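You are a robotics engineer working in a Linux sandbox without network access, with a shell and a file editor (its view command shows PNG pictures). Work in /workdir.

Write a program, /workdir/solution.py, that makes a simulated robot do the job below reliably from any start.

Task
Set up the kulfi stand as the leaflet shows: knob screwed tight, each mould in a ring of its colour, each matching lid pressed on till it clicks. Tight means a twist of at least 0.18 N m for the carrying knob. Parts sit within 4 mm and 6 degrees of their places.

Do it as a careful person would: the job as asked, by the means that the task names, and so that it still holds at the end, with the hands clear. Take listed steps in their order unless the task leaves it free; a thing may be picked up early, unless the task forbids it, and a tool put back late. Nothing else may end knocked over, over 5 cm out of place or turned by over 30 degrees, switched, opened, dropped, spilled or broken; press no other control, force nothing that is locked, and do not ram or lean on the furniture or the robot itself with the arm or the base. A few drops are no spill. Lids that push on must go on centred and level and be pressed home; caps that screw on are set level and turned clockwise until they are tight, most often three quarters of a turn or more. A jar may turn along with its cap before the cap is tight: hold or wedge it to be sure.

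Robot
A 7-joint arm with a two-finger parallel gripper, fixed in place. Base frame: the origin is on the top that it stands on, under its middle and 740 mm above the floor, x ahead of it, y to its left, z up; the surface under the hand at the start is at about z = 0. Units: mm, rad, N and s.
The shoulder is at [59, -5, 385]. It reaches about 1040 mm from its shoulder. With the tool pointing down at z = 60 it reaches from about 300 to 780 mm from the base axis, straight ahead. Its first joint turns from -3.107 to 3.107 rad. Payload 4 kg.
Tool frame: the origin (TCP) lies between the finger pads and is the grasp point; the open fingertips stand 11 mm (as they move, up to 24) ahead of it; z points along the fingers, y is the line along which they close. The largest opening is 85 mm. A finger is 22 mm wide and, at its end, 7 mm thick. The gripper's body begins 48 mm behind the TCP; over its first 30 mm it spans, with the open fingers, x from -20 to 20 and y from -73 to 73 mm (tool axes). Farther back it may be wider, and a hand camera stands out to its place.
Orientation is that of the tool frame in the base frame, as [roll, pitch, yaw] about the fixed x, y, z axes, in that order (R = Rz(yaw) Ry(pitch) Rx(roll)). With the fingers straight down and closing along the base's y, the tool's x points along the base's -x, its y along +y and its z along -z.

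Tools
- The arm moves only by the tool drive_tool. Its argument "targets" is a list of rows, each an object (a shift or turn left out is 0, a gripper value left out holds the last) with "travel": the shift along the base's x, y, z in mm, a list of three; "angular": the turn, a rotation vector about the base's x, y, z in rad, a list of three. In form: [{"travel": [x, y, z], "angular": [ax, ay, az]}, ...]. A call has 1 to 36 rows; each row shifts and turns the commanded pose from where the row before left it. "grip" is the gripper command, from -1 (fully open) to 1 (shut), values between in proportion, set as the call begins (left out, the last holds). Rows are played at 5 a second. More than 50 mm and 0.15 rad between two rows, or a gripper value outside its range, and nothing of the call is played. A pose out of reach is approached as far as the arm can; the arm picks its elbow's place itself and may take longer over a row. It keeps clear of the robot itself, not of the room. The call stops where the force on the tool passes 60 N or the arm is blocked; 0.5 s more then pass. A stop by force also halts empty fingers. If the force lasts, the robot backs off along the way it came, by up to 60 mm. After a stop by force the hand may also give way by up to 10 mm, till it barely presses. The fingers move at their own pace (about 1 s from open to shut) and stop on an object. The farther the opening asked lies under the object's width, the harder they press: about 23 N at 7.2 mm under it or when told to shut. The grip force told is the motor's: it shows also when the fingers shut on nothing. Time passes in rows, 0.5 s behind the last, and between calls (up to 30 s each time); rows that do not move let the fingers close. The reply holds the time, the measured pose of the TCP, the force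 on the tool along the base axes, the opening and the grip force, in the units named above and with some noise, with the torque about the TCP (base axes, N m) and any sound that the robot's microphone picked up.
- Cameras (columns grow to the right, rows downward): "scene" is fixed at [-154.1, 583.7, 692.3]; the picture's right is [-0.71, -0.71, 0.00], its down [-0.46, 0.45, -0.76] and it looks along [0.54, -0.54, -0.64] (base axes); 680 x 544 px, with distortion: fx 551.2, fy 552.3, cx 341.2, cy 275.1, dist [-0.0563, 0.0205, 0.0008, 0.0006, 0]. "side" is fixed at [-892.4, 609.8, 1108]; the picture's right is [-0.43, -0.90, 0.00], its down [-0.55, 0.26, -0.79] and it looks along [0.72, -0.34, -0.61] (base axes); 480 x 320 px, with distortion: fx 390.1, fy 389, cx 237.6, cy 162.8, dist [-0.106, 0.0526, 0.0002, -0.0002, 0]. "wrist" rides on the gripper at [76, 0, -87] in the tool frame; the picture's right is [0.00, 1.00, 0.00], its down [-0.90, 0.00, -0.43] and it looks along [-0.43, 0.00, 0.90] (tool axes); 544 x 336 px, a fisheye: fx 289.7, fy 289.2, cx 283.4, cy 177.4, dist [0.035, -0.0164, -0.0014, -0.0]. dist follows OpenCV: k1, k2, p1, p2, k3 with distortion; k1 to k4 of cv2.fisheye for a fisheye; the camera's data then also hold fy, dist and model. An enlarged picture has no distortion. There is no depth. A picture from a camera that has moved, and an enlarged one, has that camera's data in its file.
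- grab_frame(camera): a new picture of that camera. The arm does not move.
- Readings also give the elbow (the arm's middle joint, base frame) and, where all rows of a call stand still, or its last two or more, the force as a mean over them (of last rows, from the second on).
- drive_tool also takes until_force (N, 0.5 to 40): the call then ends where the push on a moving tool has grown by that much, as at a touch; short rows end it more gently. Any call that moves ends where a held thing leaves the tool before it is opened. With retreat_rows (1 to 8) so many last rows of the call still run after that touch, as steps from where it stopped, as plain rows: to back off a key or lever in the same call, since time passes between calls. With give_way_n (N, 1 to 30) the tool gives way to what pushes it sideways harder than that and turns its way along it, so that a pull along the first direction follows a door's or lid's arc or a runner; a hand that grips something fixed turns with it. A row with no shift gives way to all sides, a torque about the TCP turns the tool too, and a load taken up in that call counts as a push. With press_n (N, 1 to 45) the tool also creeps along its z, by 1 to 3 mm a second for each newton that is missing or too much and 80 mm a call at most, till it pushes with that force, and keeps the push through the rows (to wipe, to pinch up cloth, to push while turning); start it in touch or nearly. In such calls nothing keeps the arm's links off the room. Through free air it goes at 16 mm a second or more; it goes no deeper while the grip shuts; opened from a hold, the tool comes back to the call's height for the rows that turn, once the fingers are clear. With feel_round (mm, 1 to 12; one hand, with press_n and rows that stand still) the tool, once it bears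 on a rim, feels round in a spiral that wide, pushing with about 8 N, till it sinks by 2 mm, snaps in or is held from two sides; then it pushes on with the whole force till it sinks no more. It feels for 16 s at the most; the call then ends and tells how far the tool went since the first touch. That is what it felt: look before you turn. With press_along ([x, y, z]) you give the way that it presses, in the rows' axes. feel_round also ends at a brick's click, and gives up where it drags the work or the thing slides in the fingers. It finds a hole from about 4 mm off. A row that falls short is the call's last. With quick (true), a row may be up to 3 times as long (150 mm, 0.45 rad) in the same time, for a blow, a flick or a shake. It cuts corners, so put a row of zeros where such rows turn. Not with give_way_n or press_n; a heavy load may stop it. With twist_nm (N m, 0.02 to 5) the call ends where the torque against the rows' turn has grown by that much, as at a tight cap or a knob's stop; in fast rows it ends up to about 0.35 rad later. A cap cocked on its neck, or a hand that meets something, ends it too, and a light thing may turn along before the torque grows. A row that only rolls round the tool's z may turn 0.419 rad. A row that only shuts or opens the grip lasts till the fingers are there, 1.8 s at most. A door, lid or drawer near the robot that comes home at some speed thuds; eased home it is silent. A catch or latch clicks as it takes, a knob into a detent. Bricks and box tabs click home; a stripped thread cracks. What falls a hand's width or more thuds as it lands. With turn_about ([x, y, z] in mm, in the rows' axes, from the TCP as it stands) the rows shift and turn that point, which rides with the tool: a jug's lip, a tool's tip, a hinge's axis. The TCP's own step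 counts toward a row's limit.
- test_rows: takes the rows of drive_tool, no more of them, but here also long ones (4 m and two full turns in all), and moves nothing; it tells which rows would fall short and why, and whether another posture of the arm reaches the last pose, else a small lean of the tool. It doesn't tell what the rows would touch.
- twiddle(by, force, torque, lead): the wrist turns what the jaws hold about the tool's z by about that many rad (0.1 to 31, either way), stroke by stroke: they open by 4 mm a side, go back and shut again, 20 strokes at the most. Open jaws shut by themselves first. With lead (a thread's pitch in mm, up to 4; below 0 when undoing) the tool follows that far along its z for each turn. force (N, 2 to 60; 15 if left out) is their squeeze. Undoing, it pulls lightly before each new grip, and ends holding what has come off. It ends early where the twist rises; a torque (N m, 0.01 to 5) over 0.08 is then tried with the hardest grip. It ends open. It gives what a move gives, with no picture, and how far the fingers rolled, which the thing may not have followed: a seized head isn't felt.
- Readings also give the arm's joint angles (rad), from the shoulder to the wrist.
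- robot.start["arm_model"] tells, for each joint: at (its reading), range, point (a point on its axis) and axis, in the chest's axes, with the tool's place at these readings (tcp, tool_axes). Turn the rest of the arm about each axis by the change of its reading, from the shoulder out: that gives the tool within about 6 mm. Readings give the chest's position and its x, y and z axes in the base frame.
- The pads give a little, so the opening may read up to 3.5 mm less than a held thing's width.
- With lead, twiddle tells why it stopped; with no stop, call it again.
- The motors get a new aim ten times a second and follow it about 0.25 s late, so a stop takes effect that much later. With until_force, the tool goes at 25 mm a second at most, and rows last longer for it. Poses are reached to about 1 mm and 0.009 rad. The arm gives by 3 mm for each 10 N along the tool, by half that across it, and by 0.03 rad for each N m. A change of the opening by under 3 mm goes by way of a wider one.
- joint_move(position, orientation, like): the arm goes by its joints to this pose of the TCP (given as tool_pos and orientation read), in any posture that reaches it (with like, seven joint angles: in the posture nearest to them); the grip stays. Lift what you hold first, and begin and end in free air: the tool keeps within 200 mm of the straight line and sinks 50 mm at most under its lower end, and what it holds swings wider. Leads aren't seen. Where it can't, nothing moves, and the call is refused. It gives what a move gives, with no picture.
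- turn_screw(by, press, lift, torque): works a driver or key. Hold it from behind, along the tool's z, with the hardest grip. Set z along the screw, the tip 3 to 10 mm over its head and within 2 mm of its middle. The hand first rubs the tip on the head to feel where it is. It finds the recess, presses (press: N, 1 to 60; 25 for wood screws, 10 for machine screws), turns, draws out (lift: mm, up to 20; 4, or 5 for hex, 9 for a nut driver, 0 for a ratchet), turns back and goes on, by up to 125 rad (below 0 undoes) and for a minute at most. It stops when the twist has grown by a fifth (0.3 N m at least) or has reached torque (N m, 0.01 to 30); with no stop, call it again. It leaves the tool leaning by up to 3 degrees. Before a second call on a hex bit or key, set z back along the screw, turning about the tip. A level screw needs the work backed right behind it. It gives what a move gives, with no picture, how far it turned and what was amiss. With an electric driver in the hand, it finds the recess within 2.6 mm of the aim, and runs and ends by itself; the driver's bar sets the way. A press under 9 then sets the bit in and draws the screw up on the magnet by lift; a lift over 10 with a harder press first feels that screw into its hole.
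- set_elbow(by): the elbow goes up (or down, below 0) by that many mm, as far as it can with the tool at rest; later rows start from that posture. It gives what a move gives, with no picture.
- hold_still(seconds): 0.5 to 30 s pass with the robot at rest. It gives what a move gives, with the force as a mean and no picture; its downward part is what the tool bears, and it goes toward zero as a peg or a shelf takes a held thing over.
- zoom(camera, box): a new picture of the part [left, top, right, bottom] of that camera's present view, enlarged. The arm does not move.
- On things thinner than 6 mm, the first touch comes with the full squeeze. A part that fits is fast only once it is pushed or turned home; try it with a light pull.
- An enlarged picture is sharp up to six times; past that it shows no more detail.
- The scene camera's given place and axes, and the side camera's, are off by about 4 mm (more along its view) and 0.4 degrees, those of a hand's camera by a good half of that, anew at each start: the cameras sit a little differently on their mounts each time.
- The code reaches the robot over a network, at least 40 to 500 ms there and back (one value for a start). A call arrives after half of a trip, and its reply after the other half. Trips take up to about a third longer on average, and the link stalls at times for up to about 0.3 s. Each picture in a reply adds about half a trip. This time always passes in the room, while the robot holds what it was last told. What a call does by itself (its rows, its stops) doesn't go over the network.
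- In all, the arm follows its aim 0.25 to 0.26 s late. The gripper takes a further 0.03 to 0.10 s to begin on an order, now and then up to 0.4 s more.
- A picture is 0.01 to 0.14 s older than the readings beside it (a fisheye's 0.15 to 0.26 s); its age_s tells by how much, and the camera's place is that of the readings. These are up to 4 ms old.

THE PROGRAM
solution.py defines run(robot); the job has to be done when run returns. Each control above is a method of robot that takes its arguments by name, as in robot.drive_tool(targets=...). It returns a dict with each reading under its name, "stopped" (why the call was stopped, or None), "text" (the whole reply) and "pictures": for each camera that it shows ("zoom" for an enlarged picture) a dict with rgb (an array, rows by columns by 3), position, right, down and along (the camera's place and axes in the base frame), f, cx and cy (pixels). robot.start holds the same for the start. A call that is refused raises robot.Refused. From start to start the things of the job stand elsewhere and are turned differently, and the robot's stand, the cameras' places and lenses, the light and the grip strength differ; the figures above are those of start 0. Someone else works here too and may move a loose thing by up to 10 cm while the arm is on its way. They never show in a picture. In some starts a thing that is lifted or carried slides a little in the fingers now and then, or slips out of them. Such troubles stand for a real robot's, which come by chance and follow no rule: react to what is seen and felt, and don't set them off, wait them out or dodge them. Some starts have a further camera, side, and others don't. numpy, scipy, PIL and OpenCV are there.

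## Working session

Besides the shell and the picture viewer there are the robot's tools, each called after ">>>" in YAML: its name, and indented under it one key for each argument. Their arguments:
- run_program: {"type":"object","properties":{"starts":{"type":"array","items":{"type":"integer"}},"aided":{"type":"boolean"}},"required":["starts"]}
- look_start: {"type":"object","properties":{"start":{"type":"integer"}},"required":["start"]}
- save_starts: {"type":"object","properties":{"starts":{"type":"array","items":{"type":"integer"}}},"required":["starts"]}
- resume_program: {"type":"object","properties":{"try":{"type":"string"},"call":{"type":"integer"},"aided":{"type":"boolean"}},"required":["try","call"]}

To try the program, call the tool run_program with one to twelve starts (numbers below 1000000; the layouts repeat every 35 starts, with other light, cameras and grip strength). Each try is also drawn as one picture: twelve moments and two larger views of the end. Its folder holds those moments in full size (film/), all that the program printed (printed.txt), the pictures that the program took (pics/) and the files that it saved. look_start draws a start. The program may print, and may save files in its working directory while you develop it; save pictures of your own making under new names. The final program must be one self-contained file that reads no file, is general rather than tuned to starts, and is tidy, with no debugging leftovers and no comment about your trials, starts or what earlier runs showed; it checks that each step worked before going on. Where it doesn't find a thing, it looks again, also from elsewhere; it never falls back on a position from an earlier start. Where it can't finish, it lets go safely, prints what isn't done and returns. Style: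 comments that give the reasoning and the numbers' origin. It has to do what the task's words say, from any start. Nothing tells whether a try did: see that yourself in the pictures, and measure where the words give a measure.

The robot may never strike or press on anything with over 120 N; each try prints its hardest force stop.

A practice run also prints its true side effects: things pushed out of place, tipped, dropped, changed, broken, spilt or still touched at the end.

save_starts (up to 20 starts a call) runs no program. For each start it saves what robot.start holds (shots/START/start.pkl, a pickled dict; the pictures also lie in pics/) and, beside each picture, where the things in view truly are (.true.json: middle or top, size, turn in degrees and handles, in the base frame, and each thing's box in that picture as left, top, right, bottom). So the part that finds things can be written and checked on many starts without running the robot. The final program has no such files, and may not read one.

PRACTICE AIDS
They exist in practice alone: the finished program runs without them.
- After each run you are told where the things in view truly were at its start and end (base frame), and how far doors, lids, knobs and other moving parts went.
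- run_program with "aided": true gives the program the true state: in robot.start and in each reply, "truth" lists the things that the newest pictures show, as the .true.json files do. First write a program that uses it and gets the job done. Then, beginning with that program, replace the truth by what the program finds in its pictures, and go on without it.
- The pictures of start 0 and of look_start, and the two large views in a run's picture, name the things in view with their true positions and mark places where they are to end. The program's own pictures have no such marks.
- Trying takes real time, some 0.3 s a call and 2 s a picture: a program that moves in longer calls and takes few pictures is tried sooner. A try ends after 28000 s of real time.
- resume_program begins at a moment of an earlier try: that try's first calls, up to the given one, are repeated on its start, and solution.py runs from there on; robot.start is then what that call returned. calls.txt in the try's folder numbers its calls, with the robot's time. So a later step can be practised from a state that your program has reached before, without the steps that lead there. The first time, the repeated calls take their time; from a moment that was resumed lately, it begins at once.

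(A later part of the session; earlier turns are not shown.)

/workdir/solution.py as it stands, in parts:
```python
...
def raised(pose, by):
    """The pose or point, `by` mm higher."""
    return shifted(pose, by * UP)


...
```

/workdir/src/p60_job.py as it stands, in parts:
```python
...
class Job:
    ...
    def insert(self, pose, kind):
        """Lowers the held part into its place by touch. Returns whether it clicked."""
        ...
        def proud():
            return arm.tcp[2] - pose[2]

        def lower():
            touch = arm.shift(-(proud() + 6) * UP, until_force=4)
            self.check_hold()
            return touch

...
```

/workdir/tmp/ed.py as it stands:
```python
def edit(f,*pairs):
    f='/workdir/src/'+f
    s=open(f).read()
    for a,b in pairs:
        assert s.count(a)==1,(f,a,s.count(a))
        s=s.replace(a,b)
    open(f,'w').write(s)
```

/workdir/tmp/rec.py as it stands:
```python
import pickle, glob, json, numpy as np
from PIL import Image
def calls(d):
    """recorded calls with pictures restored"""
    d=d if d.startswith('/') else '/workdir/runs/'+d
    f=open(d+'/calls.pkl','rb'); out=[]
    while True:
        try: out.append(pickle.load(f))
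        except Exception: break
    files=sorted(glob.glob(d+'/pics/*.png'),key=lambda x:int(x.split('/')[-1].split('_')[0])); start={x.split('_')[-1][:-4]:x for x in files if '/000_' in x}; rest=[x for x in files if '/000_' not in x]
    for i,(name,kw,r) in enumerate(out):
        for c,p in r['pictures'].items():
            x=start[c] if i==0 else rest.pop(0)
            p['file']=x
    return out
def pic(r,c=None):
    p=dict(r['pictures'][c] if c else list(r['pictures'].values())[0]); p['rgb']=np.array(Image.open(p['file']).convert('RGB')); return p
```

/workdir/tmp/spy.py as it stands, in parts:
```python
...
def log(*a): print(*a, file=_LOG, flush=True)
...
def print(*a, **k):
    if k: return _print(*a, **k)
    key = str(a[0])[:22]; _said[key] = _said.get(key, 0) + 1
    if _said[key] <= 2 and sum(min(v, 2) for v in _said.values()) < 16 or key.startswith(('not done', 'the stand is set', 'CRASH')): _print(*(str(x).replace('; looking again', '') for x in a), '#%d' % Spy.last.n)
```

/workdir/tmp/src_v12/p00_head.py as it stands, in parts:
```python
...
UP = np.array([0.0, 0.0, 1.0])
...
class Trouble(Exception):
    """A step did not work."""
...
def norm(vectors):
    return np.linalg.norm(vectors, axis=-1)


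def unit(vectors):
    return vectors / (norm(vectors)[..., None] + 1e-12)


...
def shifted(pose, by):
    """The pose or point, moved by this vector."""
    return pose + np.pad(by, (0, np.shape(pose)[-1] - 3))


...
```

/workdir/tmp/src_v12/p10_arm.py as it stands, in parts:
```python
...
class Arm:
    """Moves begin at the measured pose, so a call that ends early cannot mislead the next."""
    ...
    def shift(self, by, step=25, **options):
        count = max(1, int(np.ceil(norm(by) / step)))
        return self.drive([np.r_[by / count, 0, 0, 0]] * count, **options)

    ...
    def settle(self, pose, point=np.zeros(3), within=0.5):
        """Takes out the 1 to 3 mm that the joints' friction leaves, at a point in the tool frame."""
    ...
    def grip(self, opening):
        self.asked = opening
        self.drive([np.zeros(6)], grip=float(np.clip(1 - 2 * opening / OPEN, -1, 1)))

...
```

```bash
cd /workdir
cat > tmp/h8.py <<'EOF'
import glob,sys,numpy as np
sys.path.insert(0,'/workdir/tmp')
from rec import calls
R=[]
for f in sorted(glob.glob('/workdir/runs/0[45]*/calls.pkl')):
    d=f.split('/')[3]
    if d<'043': continue
    C=calls(d)
    for n,(name,kw,r) in enumerate(C):
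        if 'feel_round' in kw and r['opening']>43:
            p=C[n-1][2]; dp=np.subtract(r['tool_pos'],p['tool_pos']); R.append((round(r['time']-p['time'],1),round(float(np.hypot(*dp[:2])),1),round(dp[2],1),'snap' in str(r.get('heard')),d[:3]+d[9:],n))
R.sort(); t=np.array([r[0] for r in R]); l=np.array([r[1] for r in R]); ok=np.array([r[3] for r in R])
print(len(R),'time',np.percentile(t[ok],[0,25,50,75,90,95,100]),'lateral',np.percentile(l[ok],[0,25,50,75,90,95,100]))
for r in R:
    if r[0]>7 or r[1]>3 or not r[3]: print(r)
print(C[[n for n,c in enumerate(C) if 'feel_round' in c[1]][-1]][2]['text'][:600])
EOF
python3 tmp/h8.py
```

```text
114 time [ 2.1    2.3    2.5    2.8    7.15   9.725 15.7  ] lateral [0.1   0.5   0.8   1.3   2.05  2.825 7.8  ]
(7.3, 2.0, np.float64(-9.7), True, '052194', 461)
(8.4, 2.4, np.float64(-10.6), True, '044114', 276)
(9.1, 1.9, np.float64(-10.1), True, '048142', 216)
(9.4, 7.8, np.float64(-8.5), True, '052187', 591)
(9.5, 0.4, np.float64(-9.6), True, '052225', 401)
(10.4, 4.4, np.float64(-11.3), True, '045120', 424)
(11.5, 3.8, np.float64(-9.9), True, '047149', 598)
(13.4, 3.8, np.float64(-5.4), False, '052225', 456)
(13.6, 6.8, np.float64(-9.3), True, '052225', 418)
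(15.1, 2.5, np.float64(-11.3), True, '044100', 413)
(15.7, 3.9, np.float64(-10.1), True, '045115', 282)
(16.7, 3.7, np.float64(-4.9), False, '052194', 377)
(17.2, 0.8, np.float64(-0.6), False, '052190', 349)
(17.2, 1.1, np.float64(-1.2), False, '052190', 468)
(17.2, 1.7, np.float64(-1.6), False, '052187', 686)
(17.2, 4.8, np.float64(-6.1), False, '052190', 430)
(17.3, 0.8, np.float64(-1.3), False, '052187', 626)
(17.3, 0.8, np.float64(-1.0), False, '052194', 305)
(17.3, 0.9, np.float64(-1.9), False, '045127', 342)
(17.3, 4.7, np.float64(-0.8), False, '052225', 347)
(17.3, 5.5, np.float64(-3.4), False, '045127', 349)
(17.4, 0.4, np.float64(-1.2), False, '052194', 419)
(17.4, 2.4, np.float64(-4.1), False, '044116', 528)
(17.4, 2.5, np.float64(-3.6), False, '044116', 517)
(17.4, 5.1, np.float64(-5.0), False, '052187', 313)
(17.4, 7.8, np.float64(-5.1), False, '044116', 474)
(17.5, 5.7, np.float64(-1.4), False, '044116', 454)
(17.6, 3.4, np.float64(-2.6), False, '044116', 465)
time: 952.7
tool_pos: [330.8, 350.0, 107.2]
orientation: [3.113, 0.112, 2.737]
force: [0.0, -0.3, 1.0]
mean force: [0.43, 1.07, 7.8]
wrist_torque: [-0.01, -0.02, 0.01]
opening: 45.8
finger_force: 38.6
joint angles: [0.609, 0.838, -0.562, 1.915, 0.941, 0.651, 0.925]
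elbow: [318.3, 174.4, 667.8]
joints allow a turn about the tool's z of: [5.934, -2.443]
the tool went since the first touch: [-4.0, 1.1, -5.0]
chest position: [-0.2, 0.1, 385.1]
chest axes: [[1.0, 0.0, 0.0], [0.0, 1.0, 0.0], [0.0, 0.0, 1.0]]
stopped in row 3: it sank and bears again, or is held from two sides; the commanded pose is 
```

```bash
cd /workdir && cat src/p00_head.py src/p10_arm.py > tmp/base_arm.py && cat tmp/base_arm.py > solution.py && cat >> solution.py <<'EOF'

def run(robot):
    arm = Arm(robot); arm.state = robot.hold_still(seconds=0.5)
    pose = arm.pose; pose[:3] = [432.2, 344.7, 102.6]
    def say(tag, look=False):
        T = robot.grab_frame(camera='scene').get('truth') or [] if look else []
        print(tag, (arm.tcp - pose[:3]).round(1), arm.state['force'], arm.state['opening'], [(t['name'][-5:], t['centre'], t['tilt']) for t in T if norm(np.array(t['centre'][:2]) - pose[:2]) < 15 or 'stand' in t['name']])
    drift = (arm.tcp - pose[:3]) * [1, 1, 0]; say('start', 1)
    arm.shift(4 * UP); say('up')
    arm.settle(shifted(pose, 5 * UP - 6 * unit(drift)), within=1); say('over', 1)
    print(arm.shift(-11 * UP, until_force=4)); say('down', 1)
    arm.settle(pose, within=1); say('back')
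    arm.grip(51); arm.shift(60 * UP); say('end', 1)
EOF
```

```text
(no output)
```

>>> resume_program:
  try: "052_start187"
  call: 591
  aided: true

```text
start 187: the program ran to its end; ended at 1336 s after 14 calls; force stops 0; side effects: none; picture: runs/054_start187/film.png
truly, at the start (base frame, mm): kulfi stand middle [465.0, 295.0, 44.0], turned 0.0 degrees; spacer tube middle [482.0, 418.0, 18.0], turned -56.0 degrees; ring rack middle [239.0, 261.0, 15.0], turned 32.0 degrees; kulfi mould middle [477.0, 476.0, 40.0], turned -158.0 degrees; kulfi mould middle [604.0, 346.0, 40.0], turned -15.0 degrees; kulfi mould middle [678.0, 576.0, 40.0], turned 93.0 degrees; kulfi mould middle [718.0, 310.0, 40.0], turned -85.0 degrees; kulfi mould middle [776.0, 385.0, 40.0], turned 135.0 degrees; kulfi mould middle [622.0, 454.0, 40.0], turned -115.0 degrees; carrying knob middle [202.0, 407.0, 29.0], turned -15.0 degrees; mould lid middle [442.0, 120.0, 7.0], turned -155.0 degrees; mould lid middle [792.0, 281.0, 7.0], turned -161.0 degrees; mould lid middle [569.0, 61.0, 7.0], turned 146.0 degrees; mould lid middle [742.0, 130.0, 7.0], turned -68.0 degrees; mould lid middle [620.0, 191.0, 7.0], turned -14.0 degrees; mould lid middle [647.0, 269.0, 7.0], turned 24.0 degrees
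truly, at the end (base frame, mm): kulfi stand middle [461.0, 289.0, 44.0], turned -1.0 degrees; spacer tube middle [460.0, 289.0, 25.0], turned -59.0 degrees; ring rack middle [461.0, 289.0, 58.0], turned 59.0 degrees; kulfi mould middle [428.0, 237.0, 47.0], turned 148.0 degrees; kulfi mould middle [430.0, 344.0, 47.0], turned -2.0 degrees; kulfi mould middle [399.0, 290.0, 47.0], turned 53.0 degrees; kulfi mould middle [493.0, 343.0, 47.0], turned 169.0 degrees; kulfi mould middle [491.0, 236.0, 47.0], turned 133.0 degrees; kulfi mould middle [522.0, 289.0, 47.0], turned -129.0 degrees; carrying knob middle [461.0, 289.0, 101.0], turned -32.0 degrees; mould lid middle [493.0, 343.0, 84.0], turned 157.0 degrees; mould lid middle [792.0, 281.0, 7.0], turned -161.0 degrees; mould lid middle [569.0, 61.0, 7.0], turned 146.0 degrees; mould lid middle [742.0, 130.0, 7.0], turned -68.0 degrees; mould lid middle [430.0, 344.0, 84.0], turned 9.0 degrees; mould lid middle [647.0, 269.0, 7.0], turned 24.0 degrees
start [-4.   6.7  1.5] [-0.3, -1.8, 1.2] 46.0 [('stand', [461.0, 289.0, 44.0], 0), ('mould', [430.0, 345.0, 49.0], 9), ('d lid', [428.0, 351.0, 85.0], 9)]
up [-3.9  7.1  5.2] [-0.1, 0.0, -0.1] 46.0 []
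over [ 3.4 -5.   5. ] [-1.5, 1.5, 0.3] 46.0 [('stand', [461.0, 289.0, 44.0], 0), ('mould', [433.0, 342.0, 52.0], 6), ('d lid', [436.0, 339.0, 89.0], 6)]
stopped in row 1: the force on the tool changed by as much as was asked; the commanded pose now lies on the row's line, as far along as the tool got
down [ 2.9 -4.3  0.4] [-0.9, 1.2, 0.4] 46.0 [('stand', [461.0, 289.0, 44.0], 0), ('mould', [432.0, 342.0, 48.0], 6), ('d lid', [435.0, 340.0, 84.0], 6)]
back [-0.4  0.   0.1] [1.0, -0.1, 0.4] 46.0 []
end [-0.7  0.3 60.8] [0.2, 0.5, 0.3] 51.2 [('stand', [461.0, 289.0, 44.0], 0), ('mould', [430.0, 344.0, 47.0], 0), ('d lid', [430.0, 344.0, 84.0], 0)]
```

```bash
cd /workdir; md5sum solution.py tmp/final_v12.py; cat tmp/ed.py; grep -n "def insert" -A75 src/p60_job.py
```

```text
e72932732ca20285312facea1cf20de8  solution.py
fea3f7aac2a20363b96e8618c80cd95b  tmp/final_v12.py
def edit(f,*pairs):
    f='/workdir/src/'+f
    s=open(f).read()
    for a,b in pairs:
        assert s.count(a)==1,(f,a,s.count(a))
        s=s.replace(a,b)
    open(f,'w').write(s)
596:    def insert(self, pose, kind):
597-        """Lowers the held part into its place by touch. Returns whether it clicked."""
598-        arm = self.arm
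599-        above = raised(pose, kind.entry + 3 - kind.seat)
600-        arm.follow([raised(pose, arm.tcp[2] - pose[2]), above], until_force=6)
601-        arm.settle(above, self.held.at)
602-        arm.sounds = ""
603-
604-        def proud():
605-            return arm.tcp[2] - pose[2]
606-
607-        def lower():
608-            touch = arm.shift(-(proud() + 6) * UP, until_force=4)
609-            self.check_hold()
610-            return touch
611-
612-        touched = lower()
613-        if kind is MOULD:
614-            # Slid along the seat's rim, its foot would stick; so it is lifted and tried a little aside.
615-            for aside in 2 * level(SIXTH * np.array([0, 3, 1, 4, 2, 5])):
616-                if HOME < proud() < 12:    # higher up it has missed the ring, by more than this could mend
617-                    log('   peck at %.1f' % proud())  # dev
618-                    arm.shift(5 * UP)
619-                    arm.settle(shifted(pose, proud() * UP + aside), self.held.at, within=0.8)
620-                    touched = lower()
621-        elif proud() > 3 and "snap" not in arm.sounds:    # it bears on a rim
622-            log('   feel at %.1f' % proud())  # dev
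623-            arm.drive(np.zeros((3, 6)), press_n=10, feel_round=4, press_along=[0, 0, -1])
624-        if kind is LID and touched and proud() < 5 and "snap" not in arm.sounds:
625-            arm.shift(-8 * UP, until_force=15)    # at about 17 N it would slide in the fingers
626-        self.check_hold()
627-        log('   inserted %.1f' % (self.load()[0].at[2] - kind.seat), arm.sounds)  # dev
628-        clicked = kind is LID and "snap" in arm.sounds
629-        # Its height in the fingers is known to 3 mm; a knob that had missed its thread would stand 7 mm proud.
630-        if not clicked and not (touched and proud() < (HOME if kind is MOULD else 5)):
631-            if kind is LID:    # it may have swung in the fingers and upset the mould
632-                self.tries, self.inspections = TRIES, max(self.inspections, 1)
633-            raise Trouble(f"the {self.held} did not go home")
634-        return clicked
635-
636-    def put_in(self):
637-        """Puts the held part on the stand. False if that cannot be done with this grip."""
638-        bench, kind = self.bench, self.held.kind
639-        pose, goal = self.sight()
640-        if goal is None:
641-            return False
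642-        clicked = self.insert(pose, kind)
643-        bench.failed.pop()
644-        self.regripped = False
645-        if kind is KNOB:
646-            bench.built.append(goal)
647-            self.screw_down(free=4.5)
648-        else:
649-            self.let_go()
650-            self.accept(goal, [], clicked)
651-        return True
652-
653-    def look_at_stand(self):
654-        """A close picture of the stand from above, where the hand has just let go."""
655-        bench = self.bench
656-        self.rise(max(thing.at[2] + thing.kind.height for thing in bench.built[:1] + bench.built[-1:]) + 75)
657-        views = [self.picture(bench.built)]
658-        self.locate_stand(views)
659-        return views
660-
661-    def accept(self, part, views, clicked):
662-        """Takes a part to be in its place, if the pictures agree; with none given, it takes one."""
663-        bench = self.bench
664-        bench.built.append(part)
665-        try:
666-            views = views or self.look_at_stand()
667-            found = self.measure_fitted(views, bench.built[-1], 2.5)
668-            log('   done', part, 'clicked', clicked, 'truth', truth(self, found or part, True))  # dev
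669-            if not found and not clicked:
670-                raise Trouble(f"the {part} is not to be seen in its place")
671-            if part.kind is LID and not clicked:
```

```bash
cd /workdir; diff tmp/src_v12/p60_job.py src/p60_job.py; for f in src/*.py; do cmp $f tmp/src_v12/$(basename $f); done; cat build.sh
```

```text
440c440,441
<         self.tries = 0
---
>         # A part that keeps the fingers wider apart than its width sits askew, and has to be gripped anew.
>         self.tries = TRIES if arm.state["opening"] > kind.width + 1 else 0
615c616
<                 if proud() > HOME:
---
>                 if HOME < proud() < 12:    # higher up it has missed the ring, by more than this could mend
630c631,632
<             self.inspections = max(self.inspections, kind is LID)    # it may have upset the mould
---
>             if kind is LID:    # it may have swung in the fingers and upset the mould
>                 self.tries, self.inspections = TRIES, max(self.inspections, 1)
src/p60_job.py tmp/src_v12/p60_job.py differ: byte 24943, line 440
#!/bin/bash
# build.sh dev ['{"mould":.5}'] | final
cd /workdir
if [ "$1" = final ]; then cat src/p*.py | grep -v '  # dev$' > solution.py; else cat src/p*.py tmp/spy.py | sed "s/^DROP = {}/DROP = ${2:-{\}}/" > solution.py; fi
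python3 -m py_compile solution.py && wc -l solution.py
```

```bash
cd /workdir; sed -n 660,860p src/p60_job.py; grep -n "def settle" -A28 src/p10_arm.py; grep -n "def shift" -A10 src/p10_arm.py; grep -n "^def unit\|^def shifted\|^def raised\|^def level\|^def norm\|import" -A3 src/p00_head.py | head -70
```

```text
    def accept(self, part, views, clicked):
        """Takes a part to be in its place, if the pictures agree; with none given, it takes one."""
        bench = self.bench
        bench.built.append(part)
        try:
            views = views or self.look_at_stand()
            found = self.measure_fitted(views, bench.built[-1], 2.5)
            log('   done', part, 'clicked', clicked, 'truth', truth(self, found or part, True))  # dev
            if not found and not clicked:
                raise Trouble(f"the {part} is not to be seen in its place")
            if part.kind is LID and not clicked:
                self.press(bench.built[-1])
        except Trouble:
            self.lose(bench.built[-1])
            raise

    def press(self, lid):
        """Presses a lid that has not clicked. The fingertips bear on its rim, which is at the right
        height only if the lid is home and the right way up."""
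        arm, opening = self.arm, LID.width - 14
        arm.grip(opening)
        poses = pokes(lid.world(UP * (LID.height + 12)), TILTS[:9], opening)
        merit, pose = self.bench.best(poses, opening, arm.pose[3])
        if merit == -np.inf:
            raise Trouble(f"there is no room to press the {lid}")
        self.travel(pose)
        arm.settle(pose, within=1)
        arm.sounds = ""
        arm.shift(-24 * UP, until_force=25)
        log('   pressed', arm.tcp[2] - pose[2] + 12, arm.sounds)  # dev
        if "snap" not in arm.sounds and abs(arm.tcp[2] - pose[2] + 12) > 1.5:
            raise Trouble(f"the {lid} does not click")
        self.rise(pose[2] + 50)

    def screw_down(self, free):
        """Turns the knob on its thread clockwise, stroke by stroke, until it is tight.
        After the turns that are sure to be `free` it goes slowly, so that the stop comes in time."""
        arm, bench, turned = self.arm, self.bench, 0.0
        knob = bench.built[-1]
        ahead = bearing(knob.at - SHOULDER)
        while not self.tight:
            if turned > 9 * 2 * np.pi:    # the thread takes about six turns
                self.lose(bench.built[-1])
                raise Trouble("the knob does not get tight")
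            if not self.held:
                pose = poses_at(grips(knob)[0, :3], ahead + STROKE)
                if norm(pose[:3] - arm.tcp) > 10:
                    arm.grip(KNOB.width + APPROACH)
                    self.travel(raised(pose, 50))
                    arm.follow([pose], until_force=6)
                else:
                    arm.follow([poses_at(pose[:3], arm.pose[3])])
                    arm.roll(pose[3] - arm.pose[3])
                    arm.raise_elbow()
                arm.settle(pose, within=1)
                self.shut_on(knob, KNOB.width)
            try:
                pace, heading = 0.3 if turned < free * 2 * np.pi else 0.1, arm.pose[3]
                count = min(int((heading - ahead + STROKE) / pace), 36)
                rows = [[0, 0, -PITCH * pace / (2 * np.pi), 0, 0, -pace]] * count
                axis = self.load()[0].world(UP * KNOB.grip_z) - arm.tcp
                if rows and arm.drive(rows, twist_nm=0.12, turn_about=axis.tolist()):
                    self.check_hold()
                    self.tight = self.tighten()
                turned += max(heading - arm.pose[3], 0.5)
                log('   turned %.2f' % (turned / 2 / np.pi), truth(self, knob, True))  # dev
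            finally:
                part = self.let_go()
            knob = replace(knob, at=np.r_[part.world(UP * KNOB.grip_z)[:2], part.at[2]])
        bench.built[-1] = replace(bench.built[-1], at=raised(bench.stand.at, RACK.seat + RACK.height))

    def inspect_frame(self):
        """The rack has some degrees of play on the post until the knob is tight. The moulds' seats
        can glare from one side, so their turn against the rack is measured from three."""
        bench = self.bench
        views = self.look_at_stand()
        views += [self.picture(bench.built) for _ in self.go_round(bench.stand.at, 200)]
        self.locate_stand(views, lost=True)    # the twist on the knob may have turned it
        fits = [self.fit_stand(views, turns=[0], reaches=(1.5, 1, 0.7), play=play)
                for play in np.linspace(-0.05, 0.05, 6)]
        log('   play', *('%.1f %.1f %.3f |' % (np.degrees(b[0].turn), np.degrees(b[2].turn), s) for s, b in fits), truth(self, bench.stand, True), truth(self, bench.built[2], True))  # dev
        bench.built = best_of(fits)[1]
        if not self.measure_fitted(views, bench.built[-1], 2.5):
            self.tight = False
            raise Trouble("the knob does not sit on the rack")
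        self.ring_colours = ring_colours(views, bench.built[-2], bench.things(bench.built[-2]))

    def inspect_moulds(self):
        """One picture does not show whether a mould's foot is on its seat's rim; three do.
        Such a mould is to be put in anew."""
        bench = self.bench
        views = [self.picture(bench.built) for _ in self.go_round(bench.stand.at, 215)]
        self.locate_stand(views)
        self.inspections -= 1
        for mould in bench.bare_moulds():
            # On the rim it leans against its ring, too far for a fit that begins upright.
            askew = [mould.leaning(0.13, toward, raised(mould.middle, 2)) for toward in bearing(COMPASS[::3])]
            found = self.measure_fitted(views, mould, 2.5, askew)
            if not found:
                self.lose(mould)
            elif 2 * found.at[2] - found.lowest > MOULD.seat + HOME:    # the high side of its foot
                print(f"the {mould} stands askew; putting it in anew")
                bench.built.remove(mould)
                bench.loose.append(found)
        if MOULD not in self.to_do():
            self.inspections = 0

    def tighten(self):
        """Turns on in small steps until the wrist feels the torque asked for."""
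        arm, felt = self.arm, []
        for step in range(14):
            felt.append(arm.state["wrist_torque"][2])
            if step and min(felt[-2:]) > TIGHT:
                log('   tight', felt)  # dev
                return True
            # A light press helps the table to hold the loose stand.
            arm.drive([[0, 0, -0.4 * (arm.state["force"][2] < 5), 0, 0, -0.04]])
        log('   not tight', felt)  # dev
        return False

    # ---- the whole

    def recover(self):
        """After trouble: frees the hand, lifts it by touch and, if need be, finds the stand again."""
        arm = self.arm
        if not self.held and arm.asked == 0:
            arm.grip(arm.state["opening"] + 8)
        goal = arm.tcp[2] + np.clip(180 - arm.tcp[2], 1, 100)
        if arm.shift((goal - arm.tcp[2]) * UP, until_force=10):    # the end of a push also counts as a touch
            arm.shift((goal - arm.tcp[2]) * UP, until_force=10)
        if self.slipped():
            print(f"the {self.held} was dropped")
            self.lost += self.load()
            self.held = None
        self.unwind()
        if self.seen and self.stand_lost:
            self.locate_stand([self.picture() for _ in self.go_round(self.bench.stand.at, 230)])
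        self.upset = False

    def to_do(self):
        """The kinds of part not yet on the stand, one entry for each part, in the leaflet's order."""
        built = [thing.kind for thing in self.bench.built] if self.bench else []
        return [kind for kind in PARTS for _ in range(kind.count - built.count(kind))]

    def next_part(self):
        """One that is caught on the stand comes first, then one of the next kind that has fallen,
        and else the nearest that can be gripped well."""
        bench, merits = self.bench, {}
        caught = [thing for thing in bench.loose if bench.on_stand(thing) and not thing.standing]
        parts = caught or [thing for thing in bench.loose if thing.kind is self.to_do()[0]]
        for part in sorted(parts, key=lambda thing: (thing.standing, norm(thing.middle - bench.stand.at))):
            merits[part] = self.best_grip(part)[0] if part.standing else np.inf
            if merits[part] > 8:
                break
        return max(merits, key=merits.get)

    def step(self):
        """Does the one thing that is due; Trouble leaves the state so that the next call takes it up."""
        if self.upset:
            self.recover()
        elif not self.seen:
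            self.survey()
        elif self.held:
            self.tries += 1
            if self.tries > TRIES or self.held.kind is not self.to_do()[0] or not self.put_in():
                self.tries = 0
                self.set_down()
        elif self.lost:
            self.search(self.lost[0])
        elif KNOB not in self.to_do() and not self.tight:
            self.screw_down(free=0)
        elif self.tight and not self.ring_colours:
            self.inspect_frame()
        elif self.to_do()[0] is LID and self.inspections:
            self.inspect_moulds()
        else:
            self.pick(self.next_part())

    def leave(self):
        """Puts down what is still held and takes the hand away."""
        if self.held and not self.slipped():
            try:
                self.set_down()
            except Trouble:
                self.arm.shift(-self.arm.tcp[2] * UP, until_force=3)
                self.let_go()
        self.rise(280)


def run(robot):
    """Steps on until all is done or nothing gets further, then takes the hand away."""
    robot = Spy(robot)  # dev
    job = Job(robot)
    robot.job = job  # dev
    setbacks = Trouble, robot.Refused, ValueError    # the last: a fit or a choice that had nothing to go on
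    left, idle = len(job.to_do()), 0
    # Even a part that has to be searched out and turned over twice takes only a dozen steps.
    while job.to_do() and idle < 80:
        try:
            job.step()
129:    def settle(self, pose, point=np.zeros(3), within=0.5):
130-        """Takes out the 1 to 3 mm that the joints' friction leaves, at a point in the tool frame."""
131-        goal = pose[:3] + point @ tool_axes(pose)
132-        for _ in range(5):
133-            error = goal - self.tcp - point @ self.axes
134-            if norm(error * [1, 1, 0.4]) < within:
135-                return
136-            if self.shift(0.7 * error):
137-                raise Trouble(self.state["stopped"])
138-
139-    def grip(self, opening):
140-        self.asked = opening
141-        self.drive([np.zeros(6)], grip=float(np.clip(1 - 2 * opening / OPEN, -1, 1)))
142-
143-    def raise_elbow(self):
144-        """The elbow swings aside as the hand turns; the checks for reach and room assume it up."""
145-        if self.state["elbow"][2] < posture(self.pose)[0][2] - 60 or abs(self.state["joint angles"][2]) > 1.1:
146-            self.state = self.robot.set_elbow(by=300)
147-
148-    @property
149-    def twisted(self):
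150-        """Whether the shoulder or the wrist has flipped over, which leaves little room to turn."""
151-        joints = self.state["joint angles"]
152-        return abs(joints[2]) > 1.1 or (abs(joints[4]) > 1.6 and joints[5] < -0.2)
119:    def shift(self, by, step=25, **options):
120-        count = max(1, int(np.ceil(norm(by) / step)))
121-        return self.drive([np.r_[by / count, 0, 0, 0]] * count, **options)
122-
123-    def roll(self, by):
124-        """Turns the upright tool about its own axis, for which a row may be 0.419 rad."""
125-        count = int(abs(by) / 0.35) + 1
126-        if self.drive([np.r_[0, 0, 0, -self.axes[2] * by / count]] * count):
127-            raise Trouble(self.state["stopped"])
128-
129-    def settle(self, pose, point=np.zeros(3), within=0.5):
8:from contextlib import suppress
9:from dataclasses import dataclass, field, replace
10:from itertools import islice, product
11-
12:import cv2
13:import numpy as np
14:from scipy.spatial.transform import Rotation
15-
16-UP = np.array([0.0, 0.0, 1.0])
17-SIXTH = np.pi / 3
--
29:def norm(vectors):
30-    return np.linalg.norm(vectors, axis=-1)
31-
32-
33:def unit(vectors):
34-    return vectors / (norm(vectors)[..., None] + 1e-12)
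35-
36-
37:def level(bearing):
38-    """Level unit vectors with these bearings."""
39-    return np.stack([np.cos(bearing), np.sin(bearing), np.zeros_like(bearing, float)], -1)
40-
--
60:def shifted(pose, by):
61-    """The pose or point, moved by this vector."""
62-    return pose + np.pad(by, (0, np.shape(pose)[-1] - 3))
63-
--
65:def raised(pose, by):
66-    """The pose or point, `by` mm higher."""
67-    return shifted(pose, by * UP)
68-
```

```bash
cd /workdir; tail -40 solution.py
```

```text
        if self.drive([np.r_[0, 0, 0, -self.axes[2] * by / count]] * count):
            raise Trouble(self.state["stopped"])

    def settle(self, pose, point=np.zeros(3), within=0.5):
        """Takes out the 1 to 3 mm that the joints' friction leaves, at a point in the tool frame."""
        goal = pose[:3] + point @ tool_axes(pose)
        for _ in range(5):
            error = goal - self.tcp - point @ self.axes
            if norm(error * [1, 1, 0.4]) < within:
                return
            if self.shift(0.7 * error):
                raise Trouble(self.state["stopped"])

    def grip(self, opening):
        self.asked = opening
        self.drive([np.zeros(6)], grip=float(np.clip(1 - 2 * opening / OPEN, -1, 1)))

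    def raise_elbow(self):
        """The elbow swings aside as the hand turns; the checks for reach and room assume it up."""
        if self.state["elbow"][2] < posture(self.pose)[0][2] - 60 or abs(self.state["joint angles"][2]) > 1.1:
            self.state = self.robot.set_elbow(by=300)

    @property
    def twisted(self):
        """Whether the shoulder or the wrist has flipped over, which leaves little room to turn."""
        joints = self.state["joint angles"]
        return abs(joints[2]) > 1.1 or (abs(joints[4]) > 1.6 and joints[5] < -0.2)

def run(robot):
    arm = Arm(robot); arm.state = robot.hold_still(seconds=0.5)
    pose = arm.pose; pose[:3] = [432.2, 344.7, 102.6]
    def say(tag, look=False):
        T = robot.grab_frame(camera='scene').get('truth') or [] if look else []
        print(tag, (arm.tcp - pose[:3]).round(1), arm.state['force'], arm.state['opening'], [(t['name'][-5:], t['centre'], t['tilt']) for t in T if norm(np.array(t['centre'][:2]) - pose[:2]) < 15 or 'stand' in t['name']])
    drift = (arm.tcp - pose[:3]) * [1, 1, 0]; say('start', 1)
    arm.shift(4 * UP); say('up')
    arm.settle(shifted(pose, 5 * UP - 6 * unit(drift)), within=1); say('over', 1)
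    print(arm.shift(-11 * UP, until_force=4)); say('down', 1)
    arm.settle(pose, within=1); say('back')
    arm.grip(51); arm.shift(60 * UP); say('end', 1)
```

```bash
cd /workdir/tmp; python3 - <<'E'
from ed import edit
edit('p60_job.py',('''            raise Trouble(f"the {self.held} did not go home")
        return clicked
''','''            raise Trouble(f"the {self.held} did not go home")
        drift = (arm.tcp - pose[:3]) * [1, 1, 0]
        if clicked and norm(drift) > 3:
            # The mould has leant over to meet the lid, which can lever its foot onto the seat's rim.
            # Lifted by the lid and leant the other way, it swings the foot back over the seat.
            arm.shift(4 * UP)
            arm.settle(shifted(pose, 5 * UP - 6 * unit(drift)), within=1)
            lower()
            arm.settle(pose, within=1)
        return clicked
'''))
E
cd ..; sed -n 1,30p src/p10_arm.py | head -5; grep -n "def check_hold" -A10 src/p60_job.py; grep -n "def slipped" -A8 src/p60_job.py; grep -n "def put_in" -A16 src/p60_job.py; grep -n "def sight" -A60 src/p60_job.py
```

```text
# ---------------------------------------------------------------- the arm
# A pose is [x, y, z, heading, tilt, bank]: the TCP, the bearing of the hand's camera from it, the
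# turn about the fingers' closing line (above 0 the camera rises), and the slope of that line.

509:    def check_hold(self):
510-        if self.slipped():
511-            raise Trouble(f"the {self.held} slipped out of the fingers")
512-
513-    def let_go(self, wider=None):
514-        (part,), self.held = self.load(), None
515-        self.arm.grip(part.kind.width + (wider or part.kind.release))
516-        return part
517-
518-    def open_spots(self, radius):
519-        """Spots between the stand and where the parts were: the most open first, at a handy reach."""
506:    def slipped(self):
507-        return self.held and self.arm.state["opening"] < self.held.kind.width / 3
508-
509-    def check_hold(self):
510-        if self.slipped():
511-            raise Trouble(f"the {self.held} slipped out of the fingers")
512-
513-    def let_go(self, wider=None):
514-        (part,), self.held = self.load(), None
644:    def put_in(self):
645-        """Puts the held part on the stand. False if that cannot be done with this grip."""
646-        bench, kind = self.bench, self.held.kind
647-        pose, goal = self.sight()
648-        if goal is None:
649-            return False
650-        clicked = self.insert(pose, kind)
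651-        bench.failed.pop()
652-        self.regripped = False
653-        if kind is KNOB:
654-            bench.built.append(goal)
655-            self.screw_down(free=4.5)
656-        else:
657-            self.let_go()
658-            self.accept(goal, [], clicked)
659-        return True
660-
564:    def sight(self):
565-        """Brings the held part over its place and measures both. Returns the pose that seats it, and the goal."""
566-        arm, bench, kind = self.arm, self.bench, self.held.kind
567-        for _ in range(4):
568-            merit, pose, goal = self.best_place(self.held, arm.pose[3])
569-            log('place', goal, goal and goal.at, 'merit %.1f' % merit, pose)  # dev
570-            if merit == -np.inf:
571-                return None, None
572-            bench.failed.append(pose)
573-            # Clear of the post and the moulds; a lid is held aside, over the knob, to show the rim.
574-            over = 146 * UP - 25 * level(pose[3]) if kind is LID else 104 * UP
575-            self.travel(shifted(pose, over - kind.seat * UP))
576-            self.check_hold()
577-            view = self.picture(self.load() + bench.built)
578-            self.measure_held(view)
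579-            share, built = self.fit_stand([view])
580-            log('   stand', built[0].at, '%.1f %.2f' % (np.degrees(built[0].turn), share), 'truth', truth(self, built[0]))  # dev
581-            if share < 0.45:
582-                self.locate_stand([self.picture()])
583-            else:
584-                bench.built = built
585-            for k, mould in enumerate(bench.built):
586-                if kind is LID and mould.kind is MOULD and norm((mould.at - goal.at)[:2]) < 10:
587-                    bench.built[k] = self.measure_fitted([view], mould, 0.1) or mould
588-            now = min(self.places(self.held), key=lambda place: norm(place.at - goal.at))
589-            poses = placings(self.held, now, [pose[3]])
590-            near = norm((poses[0] - pose) * [1, 1, 0, 50, 100, 0]) < 15
591-            if near and bench.best(poses, kind.width + SNUG, 0)[0] > -np.inf:
592-                return poses[0], now
593-            bench.failed.pop()
594-        raise Trouble("the stand does not stay put")
595-
596-    def insert(self, pose, kind):
597-        """Lowers the held part into its place by touch. Returns whether it clicked."""
598-        arm = self.arm
599-        above = raised(pose, kind.entry + 3 - kind.seat)
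600-        arm.follow([raised(pose, arm.tcp[2] - pose[2]), above], until_force=6)
601-        arm.settle(above, self.held.at)
602-        arm.sounds = ""
603-
604-        def proud():
605-            return arm.tcp[2] - pose[2]
606-
607-        def lower():
608-            touch = arm.shift(-(proud() + 6) * UP, until_force=4)
609-            self.check_hold()
610-            return touch
611-
612-        touched = lower()
613-        if kind is MOULD:
614-            # Slid along the seat's rim, its foot would stick; so it is lifted and tried a little aside.
615-            for aside in 2 * level(SIXTH * np.array([0, 3, 1, 4, 2, 5])):
616-                if HOME < proud() < 12:    # higher up it has missed the ring, by more than this could mend
617-                    log('   peck at %.1f' % proud())  # dev
618-                    arm.shift(5 * UP)
619-                    arm.settle(shifted(pose, proud() * UP + aside), self.held.at, within=0.8)
620-                    touched = lower()
621-        elif proud() > 3 and "snap" not in arm.sounds:    # it bears on a rim
622-            log('   feel at %.1f' % proud())  # dev
623-            arm.drive(np.zeros((3, 6)), press_n=10, feel_round=4, press_along=[0, 0, -1])
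624-        if kind is LID and touched and proud() < 5 and "snap" not in arm.sounds:
```

```bash
cd /workdir/tmp; python3 - <<'E'
from ed import edit
edit('p60_job.py',('''            lower()
            arm.settle(pose, within=1)
''','''            log('   lever over', drift, arm.state['force'])  # dev
            lower()
            arm.settle(raised(pose, proud()), within=1)
            log('   lever back %.1f' % proud(), arm.state['force'])  # dev
'''))
E
cd ..; ./build.sh dev; sed -i 's/if clicked and norm(drift) > 3:/if clicked and norm(drift) > 0:/' solution.py; grep -n "norm(drift)" solution.py
```

```text
2131 solution.py
1802:        if clicked and norm(drift) > 0:
```

>>> run_program:
  starts: [151,153,154]
  aided: true

```text
start 151: the program ran to its end; ended at 851 s after 437 calls; force stops 0; side effects: none; picture: runs/055_start151/film.png
truly, at the start (base frame, mm): kulfi stand middle [443.0, -78.0, 44.0], turned -47.0 degrees; spacer tube middle [624.0, -107.0, 18.0], turned 83.0 degrees; ring rack middle [286.0, 105.0, 15.0], turned -40.0 degrees; kulfi mould middle [822.0, -126.0, 40.0], turned 79.0 degrees; kulfi mould middle [606.0, -186.0, 40.0], turned -138.0 degrees; kulfi mould middle [792.0, -37.0, 40.0], turned 0.0 degrees; kulfi mould middle [712.0, -296.0, 40.0], turned -34.0 degrees; kulfi mould middle [869.0, -62.0, 40.0], turned -169.0 degrees; kulfi mould middle [690.0, -40.0, 40.0], turned -119.0 degrees; carrying knob middle [533.0, 10.0, 29.0], turned 25.0 degrees; mould lid middle [518.0, -244.0, 7.0], turned -23.0 degrees; mould lid middle [709.0, -194.0, 7.0], turned -139.0 degrees; mould lid middle [425.0, -323.0, 7.0], turned 145.0 degrees; mould lid middle [725.0, -114.0, 7.0], turned -143.0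 degrees; mould lid middle [799.0, -212.0, 7.0], turned -95.0 degrees; mould lid middle [507.0, -390.0, 7.0], turned -69.0 degrees
truly, at the end (base frame, mm): kulfi stand middle [442.0, -79.0, 44.0], turned -52.0 degrees; spacer tube middle [442.0, -78.0, 25.0], turned 82.0 degrees; ring rack middle [441.0, -78.0, 58.0], turned -51.0 degrees; kulfi mould middle [403.0, -31.0, 47.0], turned -97.0 degrees; kulfi mould middle [504.0, -69.0, 49.0], turned 166.0 degrees; kulfi mould middle [464.0, -21.0, 47.0], turned -41.0 degrees; kulfi mould middle [481.0, -126.0, 47.0], turned 151.0 degrees; kulfi mould middle [380.0, -88.0, 47.0], turned -133.0 degrees; kulfi mould middle [419.0, -137.0, 49.0], turned -118.0 degrees; carrying knob middle [442.0, -78.0, 101.0], turned 6.0 degrees; mould lid middle [403.0, -31.0, 84.0], turned -30.0 degrees; mould lid middle [509.0, -71.0, 85.0], turned -140.0 degrees; mould lid middle [419.0, -143.0, 85.0], turned 147.0 degrees; mould lid middle [481.0, -126.0, 84.0], turned 102.0 degrees; mould lid middle [380.0, -88.0, 84.0], turned 166.0 degrees; mould lid middle [464.0, -21.0, 84.0], turned -39.0 degrees
the stand is set up #437

start 153: the program ran to its end; ended at 724 s after 428 calls; force stops 0; side effects: none; picture: runs/055_start153/film.png
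truly, at the start (base frame, mm): kulfi stand middle [345.0, -69.0, 44.0], turned -35.0 degrees; spacer tube middle [154.0, -141.0, 18.0], turned 170.0 degrees; ring rack middle [248.0, 175.0, 15.0], turned 16.0 degrees; kulfi mould middle [810.0, -43.0, 40.0], turned 114.0 degrees; kulfi mould middle [374.0, -453.0, 40.0], turned 165.0 degrees; kulfi mould middle [450.0, 94.0, 40.0], turned 140.0 degrees; kulfi mould middle [204.0, -252.0, 40.0], turned -36.0 degrees; kulfi mould middle [571.0, -58.0, 40.0], turned -112.0 degrees; kulfi mould middle [617.0, -112.0, 40.0], turned -28.0 degrees; carrying knob middle [537.0, -163.0, 29.0], turned -158.0 degrees; mould lid middle [717.0, -51.0, 7.0], turned -40.0 degrees; mould lid middle [539.0, -256.0, 7.0], turned -78.0 degrees; mould lid middle [644.0, -212.0, 7.0], turned 169.0 degrees; mould lid middle [469.0, -377.0, 7.0], turned -59.0 degrees; mould lid middle [418.0, -204.0, 7.0], turned -36.0 degrees; mould lid middle [316.0, -290.0, 7.0], turned -112.0 degrees
truly, at the end (base frame, mm): kulfi stand middle [341.0, -70.0, 44.0], turned -35.0 degrees; spacer tube middle [341.0, -69.0, 25.0], turned 167.0 degrees; ring rack middle [341.0, -70.0, 58.0], turned 25.0 degrees; kulfi mould middle [397.0, -43.0, 47.0], turned 163.0 degrees; kulfi mould middle [336.0, -131.0, 47.0], turned -144.0 degrees; kulfi mould middle [391.0, -104.0, 49.0], turned 163.0 degrees; kulfi mould middle [285.0, -95.0, 47.0], turned -69.0 degrees; kulfi mould middle [347.0, -7.0, 47.0], turned -116.0 degrees; kulfi mould middle [289.0, -34.0, 47.0], turned -71.0 degrees; carrying knob middle [341.0, -69.0, 101.0], turned -175.0 degrees; mould lid middle [397.0, -43.0, 84.0], turned 33.0 degrees; mould lid middle [336.0, -131.0,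 84.0], turned -102.0 degrees; mould lid middle [289.0, -34.0, 84.0], turned 119.0 degrees; mould lid middle [285.0, -95.0, 84.0], turned 41.0 degrees; mould lid middle [347.0, -7.0, 84.0], turned -41.0 degrees; mould lid middle [389.0, -98.0, 85.0], turned -80.0 degrees
the stand is set up #428

start 154: the program ran to its end; ended at 846 s after 469 calls; force stops 0; side effects: none; picture: runs/055_start154/film.png
truly, at the start (base frame, mm): kulfi stand middle [465.0, -23.0, 44.0], turned -39.0 degrees; spacer tube middle [356.0, -197.0, 18.0], turned 68.0 degrees; ring rack middle [335.0, 177.0, 15.0], turned 75.0 degrees; kulfi mould middle [733.0, -112.0, 40.0], turned 50.0 degrees; kulfi mould middle [813.0, -137.0, 40.0], turned -178.0 degrees; kulfi mould middle [796.0, -34.0, 40.0], turned 173.0 degrees; kulfi mould middle [407.0, -330.0, 40.0], turned 79.0 degrees; kulfi mould middle [554.0, 91.0, 40.0], turned 47.0 degrees; kulfi mould middle [645.0, 31.0, 40.0], turned -32.0 degrees; carrying knob middle [378.0, -127.0, 29.0], turned 62.0 degrees; mould lid middle [646.0, -304.0, 7.0], turned -42.0 degrees; mould lid middle [692.0, -53.0, 7.0], turned 147.0 degrees; mould lid middle [585.0, -140.0, 7.0], turned 0.0 degrees; mould lid middle [556.0, -404.0, 7.0], turned -119.0 degrees; mould lid middle [453.0, -211.0, 7.0], turned -7.0 degrees; mould lid middle [672.0, -207.0, 7.0], turned -70.0 degrees
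truly, at the end (base frame, mm): kulfi stand middle [466.0, -24.0, 44.0], turned -40.0 degrees; spacer tube middle [466.0, -24.0, 25.0], turned 67.0 degrees; ring rack middle [465.0, -25.0, 58.0], turned 80.0 degrees; kulfi mould middle [454.0, -84.0, 49.0], turned 108.0 degrees; kulfi mould middle [513.0, -64.0, 47.0], turned 147.0 degrees; kulfi mould middle [408.0, -45.0, 49.0], turned 163.0 degrees; kulfi mould middle [476.0, 38.0, 50.0], turned 92.0 degrees; kulfi mould middle [417.0, 16.0, 47.0], turned 48.0 degrees; kulfi mould middle [525.0, -4.0, 47.0], turned -54.0 degrees; carrying knob middle [465.0, -24.0, 101.0], turned 49.0 degrees; mould lid middle [452.0, -78.0, 85.0], turned -27.0 degrees; mould lid middle [513.0, -64.0, 84.0], turned 153.0 degrees; mould lid middle [413.0, -42.0, 85.0], turned -24.0 degrees; mould lid middle [477.0, 43.0, 86.0], turned -142.0 degrees; mould lid middle [417.0, 16.0, 84.0], turned 40.0 degrees; mould lid middle [525.0, -4.0, 84.0], turned -120.0 degrees
stopped in row 7: the held thing left the tool; the commanded pose is now the measured one #173
the pink mould was dropped #174
the stand is set up #469
```

```bash
cd /workdir; cp tmp/final_v12.py tmp/keep_v12.py; for s in 151 153 154; do echo == $s; grep -h "feel at\|lever\|inserted\|done .*lid" runs/055_start$s/printed.txt | tail -32 | cut -c1-190; done
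```

```text
== 151
== 153
== 154
```

```bash
cd /workdir; ls runs/055_start151; cat tmp/lg.sh; for s in 151 153 154; do echo == $s; grep -h "feel at\|lever\|inserted" runs/055_start$s/log.txt | tail -24 | cut -c1-150; done
```

```text
calls.pkl
calls.txt
film
film.png
log.txt
pics
printed.txt
solution.py
#!/bin/bash
# lg.sh run from to [width]: compact log between call numbers
awk -v a=$2 -v b=$3 '/^#[0-9]+ /{n=substr($1,2)+0} n>=a&&n<=b' /workdir/runs/$1/log.txt | grep -v recognise | sed -e 's/drive_tool //' -e "s/{'camera': 'wrist'.*//" -e "s/'turn_about': \[[^]]*\], //" -e "s/\('grip': -\?[01]\.[0-9][0-9]\)[0-9]*/\1/" -e "s/'d': \[0.0, 0.0, 0.0\]//" -e "s/'//g" -e "s/ q \[[^]]*\]//" -e "s/; the commanded pose is now the measured one//" | cut -c1-${4:-200}
== 151
   inserted 0.0 
   inserted -0.3 
   inserted -0.1 
   feel at 9.2
   inserted 0.1 snap
   lever over [ 0.21 -1.15  0.  ] [0.3, -2.7, 0.2]
   lever back 1.5 [0.4, 1.7, 0.8]
   inserted 0.2 snap
   lever over [-0.15  0.16  0.  ] [-3.9, 2.1, 0.3]
   lever back 2.7 [1.8, -6.4, 5.0]
   feel at 8.9
   inserted -0.2 snap
   lever over [ 0.9   0.49 -0.  ] [3.1, 5.0, 1.8]
   lever back 1.4 [-3.3, -3.5, 2.3]
   feel at 9.8
   inserted 0.1 snap
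   lever over [-1.05  0.53  0.  ] [-3.6, 5.9, 1.3]
   lever back 3.2 [3.2, -1.2, 1.9]
   inserted -0.2 snap
   lever over [-0.87  0.13 -0.  ] [-5.9, 2.9, 2.9]
   lever back 1.6 [3.5, -0.5, 2.9]
   inserted 0.1 snap
   lever over [ 0.7 -0.1  0. ] [4.1, -6.3, 2.4]
   lever back 1.6 [-3.9, 1.7, 1.0]
== 153
   inserted -0.3 
   inserted -0.1 
   inserted -0.1 
   feel at 9.4
   inserted -0.5 snap
   lever over [ 0.44  0.39 -0.  ] [3.7, 0.4, 0.7]
   lever back 1.8 [-1.5, -1.6, 0.0]
   feel at 9.1
   inserted -0.6 snap
   lever over [-0.   -1.29 -0.  ] [-2.0, -2.8, 0.4]
   lever back 2.3 [-2.8, 2.8, 4.2]
   feel at 8.4
   inserted -0.7 snap
   lever over [ 1.47  0.07 -0.  ] [6.5, -1.0, 1.4]
   lever back -1.3 [-5.0, -1.0, 2.0]
   inserted -0.3 snap
   lever over [ 0.21  0.66 -0.  ] [3.9, 6.0, 1.6]
   lever back -0.9 [-3.2, -6.5, 2.4]
   inserted 0.1 snap
   lever over [-0.76 -0.46  0.  ] [-4.1, -2.9, 0.8]
   lever back 1.2 [2.0, 1.9, 2.9]
   inserted 0.3 snap
   lever over [ 0.63 -0.06  0.  ] [8.0, -2.7, 2.9]
   lever back 0.4 [-3.1, 0.5, 0.2]
== 154
   inserted 0.1 
   inserted -0.3 
   inserted -0.1 
   inserted 0.0 
   inserted 0.0 snap
   lever over [-0.27 -0.07  0.  ] [-6.9, 3.1, 1.8]
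   lever back 3.1 [4.9, 1.4, 1.0]
   feel at 8.6
   inserted -0.1 snap
   lever over [-0.15  0.11 -0.  ] [-5.5, 0.7, 3.1]
   lever back 0.8 [2.5, -0.8, 2.5]
   feel at 9.5
   inserted 0.1 snap
   lever over [ 0.41 -0.68  0.  ] [-0.3, -2.6, 0.9]
   lever back 2.8 [-0.6, 0.7, 1.9]
   inserted 0.3 snap
   lever over [ 0.38 -0.15  0.  ] [7.1, -3.1, 2.3]
   lever back 0.3 [-4.1, 2.9, 1.1]
   inserted 0.3 snap
   lever over [-0.16 -0.5   0.  ] [-4.8, -5.0, 1.2]
   lever back 3.0 [-0.6, 4.0, 3.0]
   inserted 0.6 snap
   lever over [-0.18 -0.43  0.  ] [-3.5, -0.8, 1.1]
   lever back 3.4 [-1.9, 4.1, 4.7]
```

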